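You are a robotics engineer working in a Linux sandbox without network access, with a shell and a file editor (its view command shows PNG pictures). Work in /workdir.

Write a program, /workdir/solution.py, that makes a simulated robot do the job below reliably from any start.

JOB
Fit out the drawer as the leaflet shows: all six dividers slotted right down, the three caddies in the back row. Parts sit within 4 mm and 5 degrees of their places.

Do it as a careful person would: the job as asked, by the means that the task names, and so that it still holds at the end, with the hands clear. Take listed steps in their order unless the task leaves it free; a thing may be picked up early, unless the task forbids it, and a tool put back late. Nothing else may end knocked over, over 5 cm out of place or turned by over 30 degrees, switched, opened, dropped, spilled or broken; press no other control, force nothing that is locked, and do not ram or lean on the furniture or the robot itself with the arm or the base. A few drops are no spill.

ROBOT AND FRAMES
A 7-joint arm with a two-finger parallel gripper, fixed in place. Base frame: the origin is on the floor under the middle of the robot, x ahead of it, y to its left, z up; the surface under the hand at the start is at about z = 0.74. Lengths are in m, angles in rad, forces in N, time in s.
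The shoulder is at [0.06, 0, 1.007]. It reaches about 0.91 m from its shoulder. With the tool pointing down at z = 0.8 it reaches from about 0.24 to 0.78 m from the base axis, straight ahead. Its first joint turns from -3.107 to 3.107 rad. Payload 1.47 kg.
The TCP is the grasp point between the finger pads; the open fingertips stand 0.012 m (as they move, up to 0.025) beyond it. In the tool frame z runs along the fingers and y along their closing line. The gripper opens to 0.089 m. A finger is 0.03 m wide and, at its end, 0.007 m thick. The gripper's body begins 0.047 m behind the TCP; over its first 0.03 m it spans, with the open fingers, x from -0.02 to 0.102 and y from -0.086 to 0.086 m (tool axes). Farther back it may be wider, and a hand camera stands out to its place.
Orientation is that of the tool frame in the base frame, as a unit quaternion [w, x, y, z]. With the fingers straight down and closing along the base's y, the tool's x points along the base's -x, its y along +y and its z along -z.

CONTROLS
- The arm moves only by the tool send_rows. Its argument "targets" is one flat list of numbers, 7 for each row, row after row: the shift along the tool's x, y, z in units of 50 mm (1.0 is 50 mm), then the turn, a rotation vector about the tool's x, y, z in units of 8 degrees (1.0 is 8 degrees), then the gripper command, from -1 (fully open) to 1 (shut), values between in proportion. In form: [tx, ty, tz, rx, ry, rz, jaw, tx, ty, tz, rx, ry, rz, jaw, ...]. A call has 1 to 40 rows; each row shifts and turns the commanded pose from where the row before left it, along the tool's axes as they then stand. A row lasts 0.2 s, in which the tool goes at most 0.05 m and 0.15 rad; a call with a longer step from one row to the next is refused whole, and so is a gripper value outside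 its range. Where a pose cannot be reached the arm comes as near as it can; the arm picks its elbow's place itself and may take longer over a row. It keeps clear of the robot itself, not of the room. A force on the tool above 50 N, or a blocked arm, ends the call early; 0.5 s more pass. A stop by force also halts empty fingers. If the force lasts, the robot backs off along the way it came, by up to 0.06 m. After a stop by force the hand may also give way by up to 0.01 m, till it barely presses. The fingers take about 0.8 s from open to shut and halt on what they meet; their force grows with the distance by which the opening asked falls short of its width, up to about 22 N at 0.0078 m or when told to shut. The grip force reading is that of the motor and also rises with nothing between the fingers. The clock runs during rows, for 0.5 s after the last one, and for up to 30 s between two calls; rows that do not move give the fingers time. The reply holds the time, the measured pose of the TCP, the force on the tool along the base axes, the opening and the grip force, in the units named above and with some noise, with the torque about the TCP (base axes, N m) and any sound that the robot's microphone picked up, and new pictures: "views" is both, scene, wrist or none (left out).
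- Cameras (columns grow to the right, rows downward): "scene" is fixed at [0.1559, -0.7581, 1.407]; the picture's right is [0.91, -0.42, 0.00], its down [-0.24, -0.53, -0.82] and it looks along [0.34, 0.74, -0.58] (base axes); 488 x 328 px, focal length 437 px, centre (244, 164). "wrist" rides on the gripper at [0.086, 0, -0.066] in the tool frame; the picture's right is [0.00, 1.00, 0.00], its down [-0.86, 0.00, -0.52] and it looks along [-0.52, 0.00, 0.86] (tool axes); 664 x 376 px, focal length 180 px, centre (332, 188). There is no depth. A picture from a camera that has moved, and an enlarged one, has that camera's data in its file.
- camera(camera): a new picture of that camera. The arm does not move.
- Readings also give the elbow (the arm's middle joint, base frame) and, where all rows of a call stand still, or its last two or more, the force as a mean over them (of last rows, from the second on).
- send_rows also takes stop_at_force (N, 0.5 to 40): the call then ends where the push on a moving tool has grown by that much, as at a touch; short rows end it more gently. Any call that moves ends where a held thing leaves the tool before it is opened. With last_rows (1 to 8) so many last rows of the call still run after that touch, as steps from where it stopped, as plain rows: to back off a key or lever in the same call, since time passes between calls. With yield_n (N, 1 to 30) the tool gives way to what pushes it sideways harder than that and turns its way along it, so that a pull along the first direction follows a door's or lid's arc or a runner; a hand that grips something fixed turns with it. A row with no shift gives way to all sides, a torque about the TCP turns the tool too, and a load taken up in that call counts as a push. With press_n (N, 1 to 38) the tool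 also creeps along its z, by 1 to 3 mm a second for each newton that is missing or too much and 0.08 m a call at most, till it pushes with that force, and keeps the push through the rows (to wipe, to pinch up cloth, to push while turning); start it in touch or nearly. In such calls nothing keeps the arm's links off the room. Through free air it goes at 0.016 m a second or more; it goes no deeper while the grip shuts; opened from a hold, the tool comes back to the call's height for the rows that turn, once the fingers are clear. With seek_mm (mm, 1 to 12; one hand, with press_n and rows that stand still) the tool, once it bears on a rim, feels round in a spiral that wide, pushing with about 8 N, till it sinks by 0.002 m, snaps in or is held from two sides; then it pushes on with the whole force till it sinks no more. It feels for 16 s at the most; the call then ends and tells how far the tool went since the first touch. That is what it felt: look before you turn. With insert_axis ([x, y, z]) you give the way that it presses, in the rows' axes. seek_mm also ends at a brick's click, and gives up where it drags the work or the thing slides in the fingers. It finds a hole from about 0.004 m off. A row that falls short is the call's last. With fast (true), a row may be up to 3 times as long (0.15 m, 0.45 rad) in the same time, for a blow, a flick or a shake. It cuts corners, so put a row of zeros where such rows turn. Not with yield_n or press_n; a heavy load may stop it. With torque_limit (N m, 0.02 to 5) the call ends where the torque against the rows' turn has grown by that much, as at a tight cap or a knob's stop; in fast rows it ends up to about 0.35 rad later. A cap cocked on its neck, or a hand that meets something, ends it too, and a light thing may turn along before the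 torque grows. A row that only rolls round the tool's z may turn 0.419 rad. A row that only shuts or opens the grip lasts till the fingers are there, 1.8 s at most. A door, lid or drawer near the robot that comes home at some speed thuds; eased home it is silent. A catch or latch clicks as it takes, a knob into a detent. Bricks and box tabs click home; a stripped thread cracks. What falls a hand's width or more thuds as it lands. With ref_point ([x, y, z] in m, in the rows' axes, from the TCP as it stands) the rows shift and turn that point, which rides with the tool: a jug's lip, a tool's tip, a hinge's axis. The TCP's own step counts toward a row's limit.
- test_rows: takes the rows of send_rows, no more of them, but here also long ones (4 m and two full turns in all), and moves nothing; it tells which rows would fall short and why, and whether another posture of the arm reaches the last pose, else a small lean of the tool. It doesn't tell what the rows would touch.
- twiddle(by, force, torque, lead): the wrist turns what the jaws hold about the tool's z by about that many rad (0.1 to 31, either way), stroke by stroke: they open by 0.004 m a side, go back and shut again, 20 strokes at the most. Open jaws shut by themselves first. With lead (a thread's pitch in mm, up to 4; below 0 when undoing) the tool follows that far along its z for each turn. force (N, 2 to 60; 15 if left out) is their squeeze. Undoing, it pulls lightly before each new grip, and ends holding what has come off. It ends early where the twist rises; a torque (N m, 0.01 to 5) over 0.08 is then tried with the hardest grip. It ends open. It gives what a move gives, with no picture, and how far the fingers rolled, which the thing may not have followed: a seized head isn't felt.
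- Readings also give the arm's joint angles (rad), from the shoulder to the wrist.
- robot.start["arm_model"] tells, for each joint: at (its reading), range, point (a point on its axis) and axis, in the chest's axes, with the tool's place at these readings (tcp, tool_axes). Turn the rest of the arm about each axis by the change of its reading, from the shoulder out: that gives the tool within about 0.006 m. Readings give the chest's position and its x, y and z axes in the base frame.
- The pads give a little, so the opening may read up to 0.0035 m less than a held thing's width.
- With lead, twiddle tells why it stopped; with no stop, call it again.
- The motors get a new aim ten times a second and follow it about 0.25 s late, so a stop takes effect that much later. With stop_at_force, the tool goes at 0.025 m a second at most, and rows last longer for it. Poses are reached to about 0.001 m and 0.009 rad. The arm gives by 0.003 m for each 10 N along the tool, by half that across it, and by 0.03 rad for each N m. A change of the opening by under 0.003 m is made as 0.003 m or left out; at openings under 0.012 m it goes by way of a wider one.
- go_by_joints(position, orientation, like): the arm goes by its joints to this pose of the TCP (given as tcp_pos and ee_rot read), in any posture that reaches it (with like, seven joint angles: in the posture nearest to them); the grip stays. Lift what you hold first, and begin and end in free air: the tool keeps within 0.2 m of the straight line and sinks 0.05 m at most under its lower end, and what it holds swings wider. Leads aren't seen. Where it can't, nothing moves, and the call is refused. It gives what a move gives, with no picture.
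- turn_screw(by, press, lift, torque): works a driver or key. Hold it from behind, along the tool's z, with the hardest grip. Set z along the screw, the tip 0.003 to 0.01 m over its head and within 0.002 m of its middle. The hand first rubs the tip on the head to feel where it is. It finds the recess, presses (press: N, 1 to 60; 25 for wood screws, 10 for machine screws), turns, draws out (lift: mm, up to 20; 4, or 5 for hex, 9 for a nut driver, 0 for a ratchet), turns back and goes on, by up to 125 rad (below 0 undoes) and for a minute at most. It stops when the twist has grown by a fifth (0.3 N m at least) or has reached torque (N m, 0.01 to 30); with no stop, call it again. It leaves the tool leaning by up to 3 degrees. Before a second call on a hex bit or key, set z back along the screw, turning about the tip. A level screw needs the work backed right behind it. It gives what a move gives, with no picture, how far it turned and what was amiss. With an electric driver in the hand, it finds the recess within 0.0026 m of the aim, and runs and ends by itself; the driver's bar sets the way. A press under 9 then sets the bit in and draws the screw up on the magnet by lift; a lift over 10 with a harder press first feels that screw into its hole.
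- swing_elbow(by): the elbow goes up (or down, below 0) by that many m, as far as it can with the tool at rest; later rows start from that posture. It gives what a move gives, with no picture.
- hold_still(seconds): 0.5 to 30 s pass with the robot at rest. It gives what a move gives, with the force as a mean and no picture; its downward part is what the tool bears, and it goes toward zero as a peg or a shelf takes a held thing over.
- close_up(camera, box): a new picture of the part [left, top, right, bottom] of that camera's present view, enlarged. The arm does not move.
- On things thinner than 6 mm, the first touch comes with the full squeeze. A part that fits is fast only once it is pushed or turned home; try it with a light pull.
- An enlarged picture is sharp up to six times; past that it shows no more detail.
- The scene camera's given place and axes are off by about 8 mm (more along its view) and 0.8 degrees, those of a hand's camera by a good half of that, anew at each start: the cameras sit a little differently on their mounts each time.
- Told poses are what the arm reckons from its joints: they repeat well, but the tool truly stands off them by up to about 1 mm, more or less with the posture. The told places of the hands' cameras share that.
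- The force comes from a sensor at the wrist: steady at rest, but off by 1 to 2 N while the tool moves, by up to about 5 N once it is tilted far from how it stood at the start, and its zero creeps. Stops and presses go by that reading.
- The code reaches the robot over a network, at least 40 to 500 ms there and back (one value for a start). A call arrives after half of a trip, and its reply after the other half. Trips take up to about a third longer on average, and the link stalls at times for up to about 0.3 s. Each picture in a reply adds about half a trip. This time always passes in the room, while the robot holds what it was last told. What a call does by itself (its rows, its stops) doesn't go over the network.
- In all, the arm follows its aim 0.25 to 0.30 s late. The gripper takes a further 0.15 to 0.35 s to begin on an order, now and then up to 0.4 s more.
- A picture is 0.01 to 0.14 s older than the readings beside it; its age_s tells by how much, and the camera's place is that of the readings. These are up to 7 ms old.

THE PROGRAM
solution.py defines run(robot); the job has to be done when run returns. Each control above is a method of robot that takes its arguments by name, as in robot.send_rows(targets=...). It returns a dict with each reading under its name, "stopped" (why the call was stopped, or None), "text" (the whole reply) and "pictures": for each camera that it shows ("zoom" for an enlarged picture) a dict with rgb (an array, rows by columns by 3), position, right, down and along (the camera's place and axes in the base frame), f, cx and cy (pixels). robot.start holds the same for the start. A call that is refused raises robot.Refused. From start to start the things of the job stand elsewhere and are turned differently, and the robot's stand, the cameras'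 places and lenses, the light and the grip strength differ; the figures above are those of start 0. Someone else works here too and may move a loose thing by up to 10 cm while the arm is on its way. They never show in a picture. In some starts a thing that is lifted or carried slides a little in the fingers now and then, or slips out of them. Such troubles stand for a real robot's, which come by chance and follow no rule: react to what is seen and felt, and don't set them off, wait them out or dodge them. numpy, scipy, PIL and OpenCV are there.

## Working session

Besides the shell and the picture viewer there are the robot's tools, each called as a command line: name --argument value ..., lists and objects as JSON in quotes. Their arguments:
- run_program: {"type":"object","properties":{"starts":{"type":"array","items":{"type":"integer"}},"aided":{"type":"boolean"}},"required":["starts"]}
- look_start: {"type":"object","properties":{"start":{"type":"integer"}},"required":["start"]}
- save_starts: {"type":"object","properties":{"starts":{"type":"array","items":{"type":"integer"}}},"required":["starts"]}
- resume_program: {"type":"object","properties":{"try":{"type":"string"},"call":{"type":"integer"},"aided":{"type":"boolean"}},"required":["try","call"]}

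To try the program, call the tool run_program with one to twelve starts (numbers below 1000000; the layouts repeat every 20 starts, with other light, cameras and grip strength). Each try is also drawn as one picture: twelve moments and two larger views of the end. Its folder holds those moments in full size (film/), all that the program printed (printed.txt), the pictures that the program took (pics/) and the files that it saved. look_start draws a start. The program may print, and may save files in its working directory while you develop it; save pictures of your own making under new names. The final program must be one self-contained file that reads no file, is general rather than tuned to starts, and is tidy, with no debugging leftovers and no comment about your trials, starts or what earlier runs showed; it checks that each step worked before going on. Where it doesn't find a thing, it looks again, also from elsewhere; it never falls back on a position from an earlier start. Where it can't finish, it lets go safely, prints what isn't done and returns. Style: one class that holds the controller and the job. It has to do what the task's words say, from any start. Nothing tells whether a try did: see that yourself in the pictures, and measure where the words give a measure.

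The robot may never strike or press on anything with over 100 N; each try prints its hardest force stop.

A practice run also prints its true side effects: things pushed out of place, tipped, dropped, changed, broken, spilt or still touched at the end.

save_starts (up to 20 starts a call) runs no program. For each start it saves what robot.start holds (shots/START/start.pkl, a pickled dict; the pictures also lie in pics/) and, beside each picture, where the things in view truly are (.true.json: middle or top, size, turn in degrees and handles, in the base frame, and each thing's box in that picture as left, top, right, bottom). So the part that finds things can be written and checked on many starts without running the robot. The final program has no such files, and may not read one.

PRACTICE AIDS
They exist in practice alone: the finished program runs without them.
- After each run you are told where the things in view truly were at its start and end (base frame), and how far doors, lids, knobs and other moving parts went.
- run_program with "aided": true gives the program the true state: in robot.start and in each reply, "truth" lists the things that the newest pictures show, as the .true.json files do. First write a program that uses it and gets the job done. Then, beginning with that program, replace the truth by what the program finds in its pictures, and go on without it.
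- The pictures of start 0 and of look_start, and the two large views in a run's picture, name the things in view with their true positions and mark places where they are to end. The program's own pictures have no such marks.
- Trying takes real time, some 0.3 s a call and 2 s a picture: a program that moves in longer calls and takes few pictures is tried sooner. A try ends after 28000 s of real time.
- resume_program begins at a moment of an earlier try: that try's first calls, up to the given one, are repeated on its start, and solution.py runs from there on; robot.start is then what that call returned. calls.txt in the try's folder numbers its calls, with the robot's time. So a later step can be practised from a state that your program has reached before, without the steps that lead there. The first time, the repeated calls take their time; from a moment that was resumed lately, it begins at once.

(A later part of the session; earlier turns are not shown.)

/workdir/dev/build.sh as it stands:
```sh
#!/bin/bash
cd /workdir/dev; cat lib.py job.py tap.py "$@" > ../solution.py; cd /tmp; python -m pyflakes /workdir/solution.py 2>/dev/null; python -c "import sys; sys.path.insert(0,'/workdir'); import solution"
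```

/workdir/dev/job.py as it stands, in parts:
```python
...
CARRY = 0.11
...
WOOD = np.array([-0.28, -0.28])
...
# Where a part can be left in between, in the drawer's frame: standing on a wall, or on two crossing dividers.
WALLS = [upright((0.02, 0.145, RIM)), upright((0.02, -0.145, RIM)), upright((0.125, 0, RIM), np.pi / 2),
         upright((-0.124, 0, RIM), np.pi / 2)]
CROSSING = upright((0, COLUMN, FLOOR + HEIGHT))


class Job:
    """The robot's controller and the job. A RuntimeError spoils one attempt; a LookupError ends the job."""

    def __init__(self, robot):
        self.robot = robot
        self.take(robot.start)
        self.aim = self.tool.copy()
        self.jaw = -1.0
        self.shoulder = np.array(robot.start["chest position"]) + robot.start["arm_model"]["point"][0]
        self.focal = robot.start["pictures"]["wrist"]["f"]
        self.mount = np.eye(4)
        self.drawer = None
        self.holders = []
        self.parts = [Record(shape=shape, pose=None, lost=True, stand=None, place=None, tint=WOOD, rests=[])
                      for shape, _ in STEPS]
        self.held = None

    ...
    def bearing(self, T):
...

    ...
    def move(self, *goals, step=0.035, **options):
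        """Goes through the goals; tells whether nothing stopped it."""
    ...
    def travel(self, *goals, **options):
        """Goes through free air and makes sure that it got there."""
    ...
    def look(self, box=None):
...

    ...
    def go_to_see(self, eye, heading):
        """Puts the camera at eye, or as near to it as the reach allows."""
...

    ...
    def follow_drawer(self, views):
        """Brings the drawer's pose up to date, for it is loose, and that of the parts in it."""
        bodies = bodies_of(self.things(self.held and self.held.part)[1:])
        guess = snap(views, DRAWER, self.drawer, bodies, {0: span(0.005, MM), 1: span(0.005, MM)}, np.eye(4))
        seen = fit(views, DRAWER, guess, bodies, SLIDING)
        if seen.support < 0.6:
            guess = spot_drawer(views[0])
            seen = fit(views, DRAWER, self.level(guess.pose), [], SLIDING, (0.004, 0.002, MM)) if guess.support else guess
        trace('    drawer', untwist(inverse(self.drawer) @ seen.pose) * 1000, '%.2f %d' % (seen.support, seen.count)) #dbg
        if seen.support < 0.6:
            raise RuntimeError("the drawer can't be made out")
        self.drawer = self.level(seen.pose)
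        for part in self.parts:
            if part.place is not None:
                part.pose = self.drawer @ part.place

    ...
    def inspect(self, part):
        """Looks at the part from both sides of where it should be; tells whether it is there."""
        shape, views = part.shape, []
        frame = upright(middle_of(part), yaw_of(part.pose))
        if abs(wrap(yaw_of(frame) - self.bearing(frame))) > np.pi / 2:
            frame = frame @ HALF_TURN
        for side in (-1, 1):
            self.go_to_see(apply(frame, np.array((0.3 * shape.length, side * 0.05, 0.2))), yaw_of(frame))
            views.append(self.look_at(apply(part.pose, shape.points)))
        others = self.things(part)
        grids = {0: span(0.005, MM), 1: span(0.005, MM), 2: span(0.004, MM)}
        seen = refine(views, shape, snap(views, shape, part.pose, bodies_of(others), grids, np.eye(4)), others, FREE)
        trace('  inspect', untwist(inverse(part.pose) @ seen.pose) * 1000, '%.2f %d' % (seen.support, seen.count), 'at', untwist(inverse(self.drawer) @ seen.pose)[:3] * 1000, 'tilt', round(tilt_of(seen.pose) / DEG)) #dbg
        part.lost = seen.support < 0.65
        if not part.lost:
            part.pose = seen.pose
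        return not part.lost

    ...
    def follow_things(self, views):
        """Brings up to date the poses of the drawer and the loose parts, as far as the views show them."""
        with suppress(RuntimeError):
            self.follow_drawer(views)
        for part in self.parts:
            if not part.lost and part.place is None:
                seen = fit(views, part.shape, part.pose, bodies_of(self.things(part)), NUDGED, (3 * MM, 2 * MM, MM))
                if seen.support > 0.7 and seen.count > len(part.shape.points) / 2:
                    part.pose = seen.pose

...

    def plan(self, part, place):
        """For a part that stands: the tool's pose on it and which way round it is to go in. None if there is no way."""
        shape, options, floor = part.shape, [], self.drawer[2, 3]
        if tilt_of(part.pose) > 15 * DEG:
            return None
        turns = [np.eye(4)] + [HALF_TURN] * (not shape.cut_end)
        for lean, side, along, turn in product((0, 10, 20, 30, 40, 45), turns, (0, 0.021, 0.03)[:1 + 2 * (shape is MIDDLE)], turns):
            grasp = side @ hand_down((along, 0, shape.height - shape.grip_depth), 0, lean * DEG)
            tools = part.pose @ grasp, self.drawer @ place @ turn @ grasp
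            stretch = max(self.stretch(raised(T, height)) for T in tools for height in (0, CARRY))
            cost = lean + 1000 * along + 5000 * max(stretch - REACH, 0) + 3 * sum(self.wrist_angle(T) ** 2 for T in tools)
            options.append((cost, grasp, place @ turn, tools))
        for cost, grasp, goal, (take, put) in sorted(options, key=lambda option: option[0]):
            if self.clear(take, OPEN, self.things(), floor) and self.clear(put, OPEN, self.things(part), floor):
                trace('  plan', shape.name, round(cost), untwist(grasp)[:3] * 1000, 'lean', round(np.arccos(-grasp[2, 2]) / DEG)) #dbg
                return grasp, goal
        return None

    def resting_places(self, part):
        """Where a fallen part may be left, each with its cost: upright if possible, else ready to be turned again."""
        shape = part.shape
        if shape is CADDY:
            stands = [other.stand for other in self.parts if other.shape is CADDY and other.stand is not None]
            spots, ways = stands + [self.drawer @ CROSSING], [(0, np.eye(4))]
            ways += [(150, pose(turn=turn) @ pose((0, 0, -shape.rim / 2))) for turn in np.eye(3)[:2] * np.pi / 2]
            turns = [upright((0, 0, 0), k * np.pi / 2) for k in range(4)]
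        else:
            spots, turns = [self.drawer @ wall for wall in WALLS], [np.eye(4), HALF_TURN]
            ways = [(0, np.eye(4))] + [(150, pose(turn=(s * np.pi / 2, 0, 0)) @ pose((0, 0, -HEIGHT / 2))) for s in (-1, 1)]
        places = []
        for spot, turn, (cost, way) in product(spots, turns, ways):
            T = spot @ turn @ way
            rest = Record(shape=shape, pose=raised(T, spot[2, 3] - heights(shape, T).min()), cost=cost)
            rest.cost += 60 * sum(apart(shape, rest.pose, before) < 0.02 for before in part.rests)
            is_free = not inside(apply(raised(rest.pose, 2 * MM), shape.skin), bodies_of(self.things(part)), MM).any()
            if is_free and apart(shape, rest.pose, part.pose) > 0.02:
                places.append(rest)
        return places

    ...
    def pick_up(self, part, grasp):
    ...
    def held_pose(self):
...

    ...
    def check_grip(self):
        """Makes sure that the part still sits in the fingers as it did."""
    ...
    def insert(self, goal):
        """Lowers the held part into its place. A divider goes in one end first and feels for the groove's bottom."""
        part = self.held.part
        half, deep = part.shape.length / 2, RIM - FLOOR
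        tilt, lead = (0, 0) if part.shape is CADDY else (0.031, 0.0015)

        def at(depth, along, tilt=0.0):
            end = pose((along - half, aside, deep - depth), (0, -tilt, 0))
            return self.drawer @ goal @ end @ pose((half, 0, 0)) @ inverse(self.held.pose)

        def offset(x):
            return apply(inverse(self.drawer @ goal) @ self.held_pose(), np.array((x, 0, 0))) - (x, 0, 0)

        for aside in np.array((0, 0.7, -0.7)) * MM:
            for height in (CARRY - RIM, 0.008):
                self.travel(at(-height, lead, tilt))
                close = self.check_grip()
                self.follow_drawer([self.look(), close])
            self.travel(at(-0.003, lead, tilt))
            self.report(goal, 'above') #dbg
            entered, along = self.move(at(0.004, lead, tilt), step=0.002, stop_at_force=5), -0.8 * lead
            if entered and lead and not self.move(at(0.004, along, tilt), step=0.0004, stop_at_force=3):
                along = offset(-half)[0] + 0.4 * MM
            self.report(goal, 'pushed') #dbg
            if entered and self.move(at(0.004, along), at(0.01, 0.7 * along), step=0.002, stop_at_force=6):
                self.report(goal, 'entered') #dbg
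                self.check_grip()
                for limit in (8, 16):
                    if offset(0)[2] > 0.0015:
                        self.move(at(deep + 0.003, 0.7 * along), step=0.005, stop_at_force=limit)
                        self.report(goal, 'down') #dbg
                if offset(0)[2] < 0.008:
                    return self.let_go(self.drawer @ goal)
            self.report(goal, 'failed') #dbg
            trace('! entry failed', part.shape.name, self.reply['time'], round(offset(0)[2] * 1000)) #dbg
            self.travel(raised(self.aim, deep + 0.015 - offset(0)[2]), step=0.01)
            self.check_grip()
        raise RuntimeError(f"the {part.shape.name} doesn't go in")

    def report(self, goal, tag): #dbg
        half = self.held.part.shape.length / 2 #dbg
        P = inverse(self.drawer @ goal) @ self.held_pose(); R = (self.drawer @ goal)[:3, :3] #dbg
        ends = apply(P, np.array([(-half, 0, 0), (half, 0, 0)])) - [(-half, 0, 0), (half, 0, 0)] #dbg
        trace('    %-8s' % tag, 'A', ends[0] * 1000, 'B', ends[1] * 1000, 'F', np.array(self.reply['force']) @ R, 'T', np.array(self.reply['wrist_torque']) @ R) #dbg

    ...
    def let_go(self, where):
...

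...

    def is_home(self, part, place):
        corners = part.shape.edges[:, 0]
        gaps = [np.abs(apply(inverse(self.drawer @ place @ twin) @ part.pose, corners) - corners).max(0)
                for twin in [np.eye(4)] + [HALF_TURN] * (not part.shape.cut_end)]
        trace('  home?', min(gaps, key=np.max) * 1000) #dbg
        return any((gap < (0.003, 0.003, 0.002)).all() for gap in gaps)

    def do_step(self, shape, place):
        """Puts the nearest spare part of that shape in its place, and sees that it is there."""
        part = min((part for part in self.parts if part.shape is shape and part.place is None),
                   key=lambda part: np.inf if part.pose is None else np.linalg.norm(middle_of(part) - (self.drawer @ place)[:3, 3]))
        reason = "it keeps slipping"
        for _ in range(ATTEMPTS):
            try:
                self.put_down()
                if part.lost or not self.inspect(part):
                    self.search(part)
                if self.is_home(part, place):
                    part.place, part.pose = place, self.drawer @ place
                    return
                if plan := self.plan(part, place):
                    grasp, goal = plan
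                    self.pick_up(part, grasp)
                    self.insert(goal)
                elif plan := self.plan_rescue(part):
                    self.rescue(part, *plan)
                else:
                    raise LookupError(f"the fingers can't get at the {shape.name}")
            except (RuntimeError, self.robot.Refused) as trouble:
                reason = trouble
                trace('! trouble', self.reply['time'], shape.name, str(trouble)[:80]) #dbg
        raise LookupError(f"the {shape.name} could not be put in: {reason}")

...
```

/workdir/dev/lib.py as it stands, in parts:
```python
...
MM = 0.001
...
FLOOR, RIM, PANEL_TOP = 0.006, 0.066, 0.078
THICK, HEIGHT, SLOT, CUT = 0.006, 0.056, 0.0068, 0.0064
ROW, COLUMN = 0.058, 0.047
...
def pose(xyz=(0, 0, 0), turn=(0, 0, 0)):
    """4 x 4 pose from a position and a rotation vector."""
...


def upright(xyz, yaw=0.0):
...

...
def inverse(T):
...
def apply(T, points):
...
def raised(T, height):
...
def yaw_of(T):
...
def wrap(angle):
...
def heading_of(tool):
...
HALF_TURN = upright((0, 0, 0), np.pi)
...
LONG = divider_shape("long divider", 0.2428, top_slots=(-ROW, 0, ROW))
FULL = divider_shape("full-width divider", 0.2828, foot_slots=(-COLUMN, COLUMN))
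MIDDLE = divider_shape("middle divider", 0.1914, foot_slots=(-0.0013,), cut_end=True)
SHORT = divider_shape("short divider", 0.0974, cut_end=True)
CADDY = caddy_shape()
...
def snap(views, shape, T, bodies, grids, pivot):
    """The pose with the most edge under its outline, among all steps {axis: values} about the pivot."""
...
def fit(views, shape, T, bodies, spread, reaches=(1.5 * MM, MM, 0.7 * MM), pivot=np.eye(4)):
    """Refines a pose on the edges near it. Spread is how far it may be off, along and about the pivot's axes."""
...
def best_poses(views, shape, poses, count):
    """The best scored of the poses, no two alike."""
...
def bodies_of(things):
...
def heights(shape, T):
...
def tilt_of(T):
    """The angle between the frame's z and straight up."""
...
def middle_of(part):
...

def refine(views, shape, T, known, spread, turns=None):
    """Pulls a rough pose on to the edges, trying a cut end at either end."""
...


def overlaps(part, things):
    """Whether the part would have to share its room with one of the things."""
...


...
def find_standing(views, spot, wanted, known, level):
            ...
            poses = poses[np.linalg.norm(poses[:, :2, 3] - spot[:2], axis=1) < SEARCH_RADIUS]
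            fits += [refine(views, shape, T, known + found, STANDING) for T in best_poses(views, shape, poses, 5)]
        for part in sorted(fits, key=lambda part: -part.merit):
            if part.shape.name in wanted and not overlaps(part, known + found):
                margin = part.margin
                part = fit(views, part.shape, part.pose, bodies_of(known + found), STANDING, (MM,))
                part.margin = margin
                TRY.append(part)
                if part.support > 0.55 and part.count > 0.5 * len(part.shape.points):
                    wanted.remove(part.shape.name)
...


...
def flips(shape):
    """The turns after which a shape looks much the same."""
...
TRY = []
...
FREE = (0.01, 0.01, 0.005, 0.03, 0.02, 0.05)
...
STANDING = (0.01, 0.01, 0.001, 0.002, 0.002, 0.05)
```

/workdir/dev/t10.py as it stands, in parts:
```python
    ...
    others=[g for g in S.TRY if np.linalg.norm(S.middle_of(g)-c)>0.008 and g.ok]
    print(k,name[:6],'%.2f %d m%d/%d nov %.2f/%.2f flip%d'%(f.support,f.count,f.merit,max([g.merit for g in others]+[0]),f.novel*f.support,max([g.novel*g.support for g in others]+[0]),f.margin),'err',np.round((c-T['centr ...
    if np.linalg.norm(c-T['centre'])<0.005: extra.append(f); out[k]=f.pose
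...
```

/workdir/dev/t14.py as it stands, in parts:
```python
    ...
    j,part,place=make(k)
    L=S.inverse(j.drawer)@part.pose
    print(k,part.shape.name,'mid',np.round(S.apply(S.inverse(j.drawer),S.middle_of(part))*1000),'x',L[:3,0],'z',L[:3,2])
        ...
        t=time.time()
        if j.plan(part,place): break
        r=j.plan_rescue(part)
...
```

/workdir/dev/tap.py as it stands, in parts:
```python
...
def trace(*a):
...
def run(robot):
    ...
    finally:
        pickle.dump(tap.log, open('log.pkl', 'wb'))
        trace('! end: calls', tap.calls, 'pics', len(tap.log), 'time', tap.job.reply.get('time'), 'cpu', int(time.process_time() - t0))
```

```bash
cd /workdir/dev; python - <<'EOF'
s=open('job.py').read()
def rep(a,b,n=1):
    global s
    assert s.count(a)>=1,a
    s=s.replace(a,b)
rep("stand=None, place=None, tint=WOOD, rests=[])","stand=None, place=None, done=False, tint=WOOD, rests=[])")
rep("""            if part.place is not None:
                part.pose = self.drawer @ part.place""","""            if part.done:
                part.pose = self.drawer @ part.place""")
rep("if not part.lost and part.place is None:","if not part.lost and not part.done:")
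rep('''        """Looks at the part from both sides of where it should be; tells whether it is there."""
        shape, views = part.shape, []
        frame = upright(middle_of(part), yaw_of(part.pose))
        if abs(wrap(yaw_of(frame) - self.bearing(frame))) > np.pi / 2:
            frame = frame @ HALF_TURN
        for side in (-1, 1):
            self.go_to_see(apply(frame, np.array((0.3 * shape.length, side * 0.05, 0.2))), yaw_of(frame))
''','''        """Looks at the part from both sides, with the hand turned as it will grip; tells whether the part is there."""
        shape, views, plan, heading = part.shape, [], self.plan(part), yaw_of(part.pose)
        if plan:
            heading = heading_of(part.pose @ plan.grasp)
        elif np.cos(heading - self.bearing(part.pose)) < 0:
            heading += np.pi
        for side in (-1, 1):
            self.go_to_see(apply(upright(middle_of(part), heading), np.array((0.3 * shape.length, side * 0.05, 0.2))), heading)
''')
rep("seen = refine(views, shape, snap(views, shape, part.pose, bodies_of(others), grids, np.eye(4)), others, FREE)",
    "guess = snap(views, shape, part.pose, bodies_of(others), grids, np.eye(4))\n        seen = refine(views, shape, guess, others, FREE, flips(shape), doubt=0.8)")
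rep("def plan(self, part, place):","def plan(self, part):")
rep("shape, options, floor = part.shape, [], self.drawer[2, 3]","shape, place, options, floor = part.shape, part.place, [], self.drawer[2, 3]")
rep("                return grasp, goal\n","                return Record(grasp=grasp, goal=goal)\n")
rep("trace('  plan', shape.name,","sys._getframe(1).f_code.co_name == 'do_step' and trace('  plan', shape.name,")
a=s.index("        part = self.held.part\n        half, deep"); b=s.index("    def report(self")
s=s[:a]+'''        part = self.held.part
        half, deep = part.shape.length / 2, RIM - FLOOR
        tilt, lead = (0, 0) if part.shape is CADDY else (0.031, 0.0017)
        wiggle = [(k / 10, (0.0006 + 0.006 * half) * (-1) ** k * (k < 10)) for k in range(1, 11)]

        def at(depth, along, tilt=0.0, aside=0.0, yaw=0.0):
            end = pose((along - half, aside, deep - depth), (0, -tilt, yaw))
            return self.drawer @ goal @ end @ pose((half, 0, 0)) @ inverse(self.held.pose)

        def offset(x):
            return apply(inverse(self.drawer @ goal) @ self.held_pose(), np.array((x, 0, 0))) - (x, 0, 0)

        for shift in np.array((0, -1.3, 1.3)) * MM * np.copysign(1, goal[0, 0]):
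            for height in (CARRY - RIM, 0.008):
                self.travel(at(-height, lead + shift, tilt))
                close = self.check_grip()
                self.follow_drawer([self.look(), close])
            self.travel(at(-0.003, lead + shift, tilt))
            self.report(goal, 'above') #dbg
            first_end = [at(0.007 * t - 0.003, lead + shift, tilt, aside=swing) for t, swing in wiggle]
            entered, along = self.move(*first_end, step=MM, stop_at_force=6), shift - lead
            if entered and lead and not self.move(at(0.004, along, tilt), step=0.0004, stop_at_force=3):
                along = offset(-half)[0] + 0.4 * MM
            self.report(goal, 'pushed') #dbg
            other_end = [at(0.004, along, tilt * (1 - t), yaw=swing / (2 * half)) for t, swing in wiggle if tilt]
            if entered and self.move(*other_end, at(0.01, along), step=0.0006, stop_at_force=6):
                self.report(goal, 'entered') #dbg
                self.check_grip()
                for limit in (8, 16):
                    if offset(0)[2] > 0.0015:
                        self.move(at(deep + 0.003, 0.7 * along), step=0.005, stop_at_force=limit)
                        self.report(goal, 'down') #dbg
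                if offset(0)[2] < 0.008:
                    return self.let_go(self.drawer @ goal)
            self.report(goal, 'failed') #dbg
            trace('! entry failed', part.shape.name, self.reply['time'], round(offset(0)[2] * 1000)) #dbg
            self.travel(raised(self.aim, deep + 0.015 - offset(0)[2]), step=0.01)
            self.check_grip()
        raise RuntimeError(f"the {part.shape.name} doesn't go in")

'''+s[b:]
a=s.index("    def is_home("); b=s.index("        reason = ")
s=s[:a]+'''    def is_home(self, part):
        """Whether the part is down in its place. The grooves hide a divider's ends, and also keep them right."""
        corners = part.shape.edges[:, 0]
        gaps = [np.abs(apply(inverse(self.drawer @ part.place @ twin) @ part.pose, corners) - corners).max(0)
                for twin in [np.eye(4)] + [HALF_TURN] * (not part.shape.cut_end)]
        trace('  home?', min(gaps, key=np.max) * 1000) #dbg
        return any((gap < (0.006, 0.0035, 0.0025)).all() for gap in gaps)

    def do_step(self, shape, place):
        """Puts the nearest spare part of that shape in its place, and sees that it is there."""
        part = min((part for part in self.parts if part.shape is shape and not part.done),
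                   key=lambda part: np.inf if part.pose is None else np.linalg.norm(middle_of(part) - (self.drawer @ place)[:3, 3]))
        part.place = place
'''+s[b:]
rep('''                if self.is_home(part, place):
                    part.place, part.pose = place, self.drawer @ place
                    return
                if plan := self.plan(part, place):
                    grasp, goal = plan
                    self.pick_up(part, grasp)
                    self.insert(goal)
''','''                if self.is_home(part):
                    part.done, part.pose = True, self.drawer @ place
                    return
                if plan := self.plan(part):
                    self.pick_up(part, plan.grasp)
                    self.insert(plan.goal)
''')
# beds
a=s.index("        shape = part.shape\n        if shape is CADDY:\n            stands"); b=s.index("            rest.cost += 60")
s=s[:a]+'''        shape, places = part.shape, []
        if shape is CADDY:
            spots = [other.stand for other in self.parts if other.shape is CADDY and other.stand is not None]
            spots = [spot @ upright((0, 0, 0), k * np.pi / 2) for spot in spots + [self.drawer @ CROSSING] for k in range(4)]
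            ways = [np.eye(4)] + [pose(turn=turn) @ pose((0, 0, -shape.rim / 2)) for turn in np.eye(3)[:2] * np.pi / 2]
            options = product(spots, ways)
        else:
            flat, turns = pose(turn=(-np.pi / 2, 0, 0)) @ pose((0, 0, -HEIGHT / 2)), (np.eye(4), HALF_TURN)
            options = [(self.drawer @ wall, turn) for wall in WALLS for turn in turns]
            options += [(self.drawer @ bed, flat @ turn) for bed in BEDS[shape.name] for turn in turns]
        for spot, way in options:
            T = raised(spot @ way, spot[2, 3] - heights(shape, spot @ way).min())
            rest = Record(shape=shape, pose=T, cost=100 * tilt_of(T))
'''+s[b:]
rep('''CROSSING = upright((0, COLUMN, FLOOR + HEIGHT))
''','''CROSSING = upright((0, COLUMN, FLOOR + HEIGHT))

# Where a divider can lie flat on what is in the drawer before it, its top edge free towards the bed's y.
BEDS = {
    LONG.name: [upright((0.07, s * 0.09, RIM), np.pi / 2 + s * np.pi / 4) for s in (-1, 1)],
    FULL.name: [upright((s * 0.03, 0, RIM), s * np.pi / 2) for s in (-1, 1)],
    MIDDLE.name: [upright((0.01, 0, FLOOR + HEIGHT), np.pi / 2), upright((-0.07, 0, FLOOR + HEIGHT), -np.pi / 2)],
    SHORT.name: [upright((ROW / 2, 0.055, FLOOR + HEIGHT)), upright((ROW / 2, 0.039, FLOOR + HEIGHT), np.pi)],
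}
''')
rep("upright((0.02, 0.145, RIM)), upright((0.02, -0.145, RIM)), upright((0.125, 0, RIM), np.pi / 2)","upright((0.02, 0.144, RIM)), upright((0.02, -0.144, RIM)), upright((0.124, 0, RIM), np.pi / 2)")
open('job.py','w').write(s)
s=open('lib.py').read()
a=s.index('def refine('); b=s.index('def overlaps')
s=s[:a]+'''def refine(views, shape, T, known, spread, turns, doubt=1.0):
    """Pulls a rough pose on to the edges, trying each of the turns; doubt counts against all but the first."""
    centre, bodies = pose((0, 0, shape.height / 2)), bodies_of(known)
    T = fit(views, shape, T, bodies, spread, (3 * MM, 2 * MM), centre).pose
    fits = [fit(views, shape, T @ turn, bodies, spread, (1.5 * MM, MM), centre) for turn in turns]
    return max(fits, key=lambda found: found.merit * (1 if found is fits[0] else doubt))


'''+s[b:]
rep("fits += [refine(views, shape, T, known + found, STANDING) for T in best_poses(views, shape, poses, 5)]","fits += [refine(views, shape, T, known + found, STANDING, flips(shape)[:1 + shape.cut_end])\n                     for T in best_poses(views, shape, poses, 5)]")
rep("                margin = part.margin\n","")
rep("                part.margin = margin\n                TRY.append(part)\n","")
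open('lib.py','w').write(s)
s=open('tap.py').read()
rep("        pickle.dump(tap.log, open('log.pkl', 'wb'))\n","        pickle.dump(tap.log, open('log.pkl', 'wb'))\n")
open('tap.py','w').write(s)
EOF
sed -i 's/ flip%d//; s/,f.margin)/)/' t10.py; sed -i 's/j.plan(part,place)/j.plan(part)/; s/    L=S.inverse(j.drawer)@part.pose/    part.place=place; L=S.inverse(j.drawer)@part.pose/' t14.py; ./build.sh; python t14.py 4 9 16 21 | cut -c1-170
```

```text
4 short divider mid [  1. -40.   8.] x [-0.02  1.    0.05] z [-1.   -0.02  0.03]
        rescue cost 180 rest 156.9932554079058 [29.   27.   65.06] w 56 open 0.064 tilts [4, 0] tcp [ 18.   -19.83  28.  ] z [0. 1. 0.]
        rescue cost 82 rest 0.10720374719115128 [124.     0.    66.04] w 6 open 0.05 tilts [45, 60] tcp [-27.77   0.    51.25] z [ 0.87  0.   -0.5 ]
9 middle divider mid [ 12. -34.  60.] x [ 0.62 -0.65  0.44] z [ 0.79  0.51 -0.34]
        rescue cost 183 rest 157.02606449286512 [-98.     0.01  65.21] w 56 open 0.064 tilts [23, 15] tcp [-13.64 -19.26  28.  ] z [-0.26  0.97  0.  ]
        rescue cost 40 rest 0.22263167009431614 [ 20.   144.    66.06] w 6 open 0.05 tilts [45, 0] tcp [ 0.   0.  46.5] z [ 0.  0. -1.]
16 short divider mid [-20. -81.   9.] x [0.07 1.   0.01] z [ 1.   -0.07 -0.02]
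        rescue cost 172 rest 157.03473253556461 [28.99 27.   65.11] w 56 open 0.064 tilts [1, 0] tcp [ 0.   19.83 28.  ] z [ 0. -1.  0.]
        rescue cost 82 rest 0.19945814388555605 [ 20.  144.   66.1] w 6 open 0.05 tilts [45, 60] tcp [27.77  0.   51.25] z [-0.87 -0.   -0.5 ]
21 full-width divider mid [80. 18. 67.] x [-0.19 -0.98 -0.02] z [ 0.98 -0.19  0.01]
        rescue cost 172 rest 157.04799716449037 [-58.     0.    69.05] w 56 open 0.064 tilts [1, 0] tcp [  0.   -19.83  28.  ] z [0. 1. 0.]
        rescue cost 40 rest 0.042422111697991656 [ 20.   144.    66.05] w 6 open 0.05 tilts [45, 0] tcp [ 0.   0.  46.5] z [ 0.  0. -1.]
```

run_program --starts '[21,24,29,30]' --aided true

```text
start 21: the program ran to its end; ended at 389 s after 244 calls; force stops 0; side effects: none; picture: runs/026_start21/film.png
truly, at the start (base frame, m): long divider middle [0.267, 0.511, 0.777], turned 45.0 degrees; long divider middle [0.295, 0.483, 0.777], turned 45.0 degrees; full-width divider middle [0.324, 0.454, 0.777], turned 45.0 degrees; middle divider middle [0.59, 0.188, 0.777], turned 45.0 degrees; short divider middle [0.562, 0.11, 0.777], turned 45.0 degrees; short divider middle [0.668, 0.216, 0.777], turned 45.0 degrees; oak caddy middle [0.575, 0.039, 0.788], turned 45.0 degrees; oak caddy middle [0.657, 0.121, 0.788], turned 45.0 degrees; oak caddy middle [0.739, 0.203, 0.788], turned 45.0 degrees; grooved drawer middle [0.451, 0.317, 0.788], turned -45.0 degrees; parts board middle [0.467, 0.311, 0.751], turned -45.0 degrees
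truly, at the end (base frame, m): long divider middle [0.499, 0.298, 0.783], turned 45.0 degrees; long divider middle [0.432, 0.365, 0.783], turned 45.0 degrees; full-width divider middle [0.336, 0.45, 0.766], turned 45.0 degrees; middle divider middle [0.59, 0.188, 0.777], turned 45.0 degrees; short divider middle [0.562, 0.11, 0.777], turned 45.0 degrees; short divider middle [0.668, 0.216, 0.777], turned 45.0 degrees; oak caddy middle [0.575, 0.039, 0.788], turned 45.0 degrees; oak caddy middle [0.657, 0.121, 0.788], turned 45.0 degrees; oak caddy middle [0.739, 0.203, 0.788], turned 45.0 degrees; orange t-shirt middle [0.172, 0.635, 0.757], its own corners (two of the hem, then the upper outer ends) [[0.113, 0.518, 0.742], [0.062, 0.511, 0.742], [0.09, 0.656, 0.741], [0.069, 0.637, 0.741]], the middle of its top edge [0.266, 0.7, 0.742], 25% lying open; grooved drawer middle [0.452, 0.318, 0.788], turned -45.0 degrees; parts board middle [0.467, 0.311, 0.751], turned -45.0 degrees; folded orange t-shirt middle [0.379, 0.904, 0.769], turned 46.0 degrees; folded orange t-shirt middle [0.379, 0.896, 0.75], turned 44.0 degrees
! entry failed long divider 96.7 55
! entry failed long divider 116.7 57
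! entry failed long divider 127.9 62
! trouble 128.9 long divider the long divider doesn't go in
! entry failed long divider 215.2 56
! entry failed long divider 235.6 56
! entry failed long divider 256.5 52
! trouble 257.7 long divider the long divider doesn't go in
! trouble 277.3 long divider the long divider slid in the fingers
! trouble 295.9 long divider the long divider slid in the fingers
! trouble 359.3 full-width divider stopped in row 5: the held thing left the tool; the commanded pose is now the me
Stopped: the fingers can't get at the full-width divider. Not put in: full-width divider, middle divider, short divider, short divider, caddy, caddy, caddy.
! end: calls 244 pics 89 time 388.8 cpu 47

start 24: the program ran to its end; ended at 1069 s after 680 calls; force stops 0; side effects: none; picture: runs/026_start24/film.png
truly, at the start (base frame, m): long divider middle [0.196, 0.582, 0.777], turned 45.0 degrees; long divider middle [0.224, 0.553, 0.777], turned 45.0 degrees; full-width divider middle [0.253, 0.525, 0.777], turned 45.0 degrees; middle divider middle [0.519, 0.259, 0.777], turned 45.0 degrees; short divider middle [0.491, 0.181, 0.777], turned 45.0 degrees; short divider middle [0.597, 0.287, 0.777], turned 45.0 degrees; oak caddy middle [0.504, 0.11, 0.788], turned 45.0 degrees; oak caddy middle [0.586, 0.192, 0.788], turned 45.0 degrees; oak caddy middle [0.668, 0.274, 0.788], turned 45.0 degrees; orange t-shirt middle [0.718, 0.089, 0.759], its own corners (two of the hem, then the upper outer ends) [[0.736, 0.172, 0.742], [0.757, 0.178, 0.742], [0.78, 0.08, 0.741], [0.797, 0.1, 0.742]], the middle of its top edge [0.658, 0.014, 0.761], 23% lying open
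truly, at the end (base frame, m): long divider middle [0.426, 0.369, 0.783], turned 45.0 degrees; long divider middle [0.36, 0.436, 0.783], turned 45.0 degrees; full-width divider middle [0.434, 0.443, 0.783], turned 135.0 degrees; middle divider middle [0.36, 0.435, 0.783], turned -45.0 degrees; short divider middle [0.286, 0.427, 0.783], turned -45.0 degrees; short divider middle [0.418, 0.296, 0.783], turned 135.0 degrees; oak caddy middle [0.522, 0.4, 0.794], turned 136.0 degrees; oak caddy middle [0.456, 0.467, 0.794], turned 135.0 degrees; oak caddy middle [0.39, 0.533, 0.794], turned 135.0 degrees; grooved drawer middle [0.38, 0.389, 0.788], turned -45.0 degrees; parts board middle [0.396, 0.382, 0.751], turned -45.0 degrees; drawer leaflet middle [0.706, 0.579, 0.873], turned -33.0 degrees; orange t-shirt middle [0.718, 0.089, 0.759], its own corners (two of the hem, then the upper outer ends) [[0.736, 0.172, 0.742], [0.757, 0.178, 0.742], [0.78, 0.08, 0.741], [0.797, 0.1, 0.742]], the middle of its top edge [0.658, 0.014, 0.761], 23% lying open
! trouble 438.3 caddy stopped in row 3: the held thing left the tool; the commanded pose is now the me
! trouble 567.5 caddy stopped in row 3: the held thing left the tool; the commanded pose is now the me
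! entry failed caddy 622.8 59
! entry failed caddy 636.7 59
! trouble 639.2 caddy the caddy slid in the fingers
! trouble 675.4 caddy the caddy slid in the fingers
! entry failed caddy 714.0 57
! entry failed caddy 728.3 59
! entry failed caddy 742.3 59
! trouble 743.5 caddy the caddy doesn't go in
! entry failed caddy 780.2 58
! entry failed caddy 794.5 59
! entry failed caddy 808.5 58
! trouble 809.7 caddy the caddy doesn't go in
! entry failed caddy 843.2 61
! entry failed caddy 853.7 61
! entry failed caddy 864.8 61
! trouble 866.0 caddy the caddy doesn't go in
! entry failed caddy 938.4 58
! entry failed caddy 953.0 58
! entry failed caddy 966.7 58
! trouble 967.9 caddy the caddy doesn't go in
! entry failed caddy 1003.5 58
! entry failed caddy 1017.9 58
! entry failed caddy 1032.9 58
! trouble 1034.1 caddy the caddy doesn't go in
! trouble 1056.9 caddy the caddy slid in the fingers
All six dividers and three caddies are in their places.
! end: calls 680 pics 255 time 1068.2 cpu 76

start 29: the program ran to its end; ended at 516 s after 292 calls; force stops 0; side effects: none; picture: runs/026_start29/film.png
truly, at the start (base frame, m): long divider middle [0.45, 0.222, 0.777], turned 0.0 degrees; long divider middle [0.45, 0.182, 0.777], turned 0.0 degrees; full-width divider middle [0.45, 0.143, 0.777], turned 0.0 degrees; middle divider middle [0.45, -0.234, 0.777], turned 0.0 degrees; short divider middle [0.375, -0.269, 0.777], turned 0.0 degrees; short divider middle [0.525, -0.27, 0.777], turned 0.0 degrees; oak caddy middle [0.334, -0.328, 0.788], turned 0.0 degrees; oak caddy middle [0.45, -0.329, 0.788], turned 0.0 degrees; oak caddy middle [0.566, -0.329, 0.788], turned 0.0 degrees; grooved drawer middle [0.444, -0.045, 0.788], turned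 -90.0 degrees; parts board middle [0.45, -0.06, 0.751], turned -90.0 degrees; drawer leaflet middle [0.783, -0.153, 0.873], turned -81.0 degrees; orange t-shirt middle [0.47, -0.495, 0.759], its own corners (two of the hem, then the upper outer ends) [[0.542, -0.449, 0.742], [0.561, -0.46, 0.742], [0.508, -0.545, 0.741], [0.534, -0.543, 0.742]], the middle of its top edge [0.375, -0.506, 0.761], 23% lying open
truly, at the end (base frame, m): long divider middle [0.462, -0.092, 0.783], turned 0.0 degrees; long divider middle [0.462, 0.002, 0.783], turned 0.0 degrees; full-width divider middle [0.52, -0.045, 0.783], turned -90.0 degrees; middle divider middle [0.462, 0.001, 0.783], turned -90.0 degrees; short divider middle [0.404, 0.048, 0.783], turned -90.0 degrees; short divider middle [0.404, -0.137, 0.783], turned 90.0 degrees; oak caddy middle [0.551, -0.139, 0.794], turned 90.0 degrees; oak caddy middle [0.552, -0.045, 0.794], turned 90.0 degrees; oak caddy middle [0.552, 0.049, 0.794], turned 90.0 degrees; grooved drawer middle [0.444, -0.045, 0.788], turned -90.0 degrees; parts board middle [0.45, -0.06, 0.751], turned -90.0 degrees; drawer leaflet middle [0.783, -0.153, 0.873], turned -81.0 degrees; orange t-shirt middle [0.47, -0.495, 0.759], its own corners (two of the hem, then the upper outer ends) [[0.542, -0.449, 0.742], [0.561, -0.46, 0.742], [0.508, -0.545, 0.741], [0.534, -0.543, 0.742]], the middle of its top edge [0.375, -0.506, 0.761], 23% lying open
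All six dividers and three caddies are in their places.
! end: calls 292 pics 111 time 515.2 cpu 36

start 30: the program ran to its end; ended at 494 s after 304 calls; force stops 0; side effects: none; picture: runs/026_start30/film.png
truly, at the start (base frame, m): long divider middle [0.231, 0.617, 0.777], turned 45.0 degrees; long divider middle [0.26, 0.589, 0.777], turned 45.0 degrees; full-width divider middle [0.288, 0.56, 0.777], turned 45.0 degrees; middle divider middle [0.555, 0.294, 0.777], turned 45.0 degrees; short divider middle [0.526, 0.216, 0.777], turned 45.0 degrees; short divider middle [0.632, 0.322, 0.777], turned 45.0 degrees; oak caddy middle [0.539, 0.146, 0.788], turned 45.0 degrees; oak caddy middle [0.621, 0.228, 0.788], turned 45.0 degrees; oak caddy middle [0.703, 0.31, 0.788], turned 45.0 degrees; grooved drawer middle [0.416, 0.424, 0.788], turned -45.0 degrees; parts board middle [0.431, 0.417, 0.751], turned -45.0 degrees
truly, at the end (base frame, m): long divider middle [0.462, 0.404, 0.783], turned 45.0 degrees; long divider middle [0.396, 0.47, 0.783], turned 45.0 degrees; full-width divider middle [0.47, 0.479, 0.783], turned 135.0 degrees; middle divider middle [0.397, 0.47, 0.783], turned -45.0 degrees; short divider middle [0.323, 0.462, 0.783], turned -45.0 degrees; short divider middle [0.454, 0.33, 0.783], turned 135.0 degrees; oak caddy middle [0.56, 0.434, 0.794], turned 135.0 degrees; oak caddy middle [0.493, 0.501, 0.794], turned 135.0 degrees; oak caddy middle [0.427, 0.567, 0.794], turned 135.0 degrees; grooved drawer middle [0.416, 0.424, 0.788], turned -45.0 degrees; parts board middle [0.431, 0.417, 0.751], turned -45.0 degrees; drawer leaflet middle [0.685, 0.643, 0.873], turned -46.0 degrees; orange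 t-shirt middle [0.754, 0.124, 0.759], its own corners (two of the hem, then the upper outer ends) [[0.771, 0.207, 0.742], [0.793, 0.213, 0.742], [0.815, 0.115, 0.741], [0.832, 0.136, 0.742]], the middle of its top edge [0.693, 0.049, 0.761], 23% lying open
! entry failed long divider 100.8 54
All six dividers and three caddies are in their places.
! end: calls 304 pics 116 time 493.9 cpu 35
```

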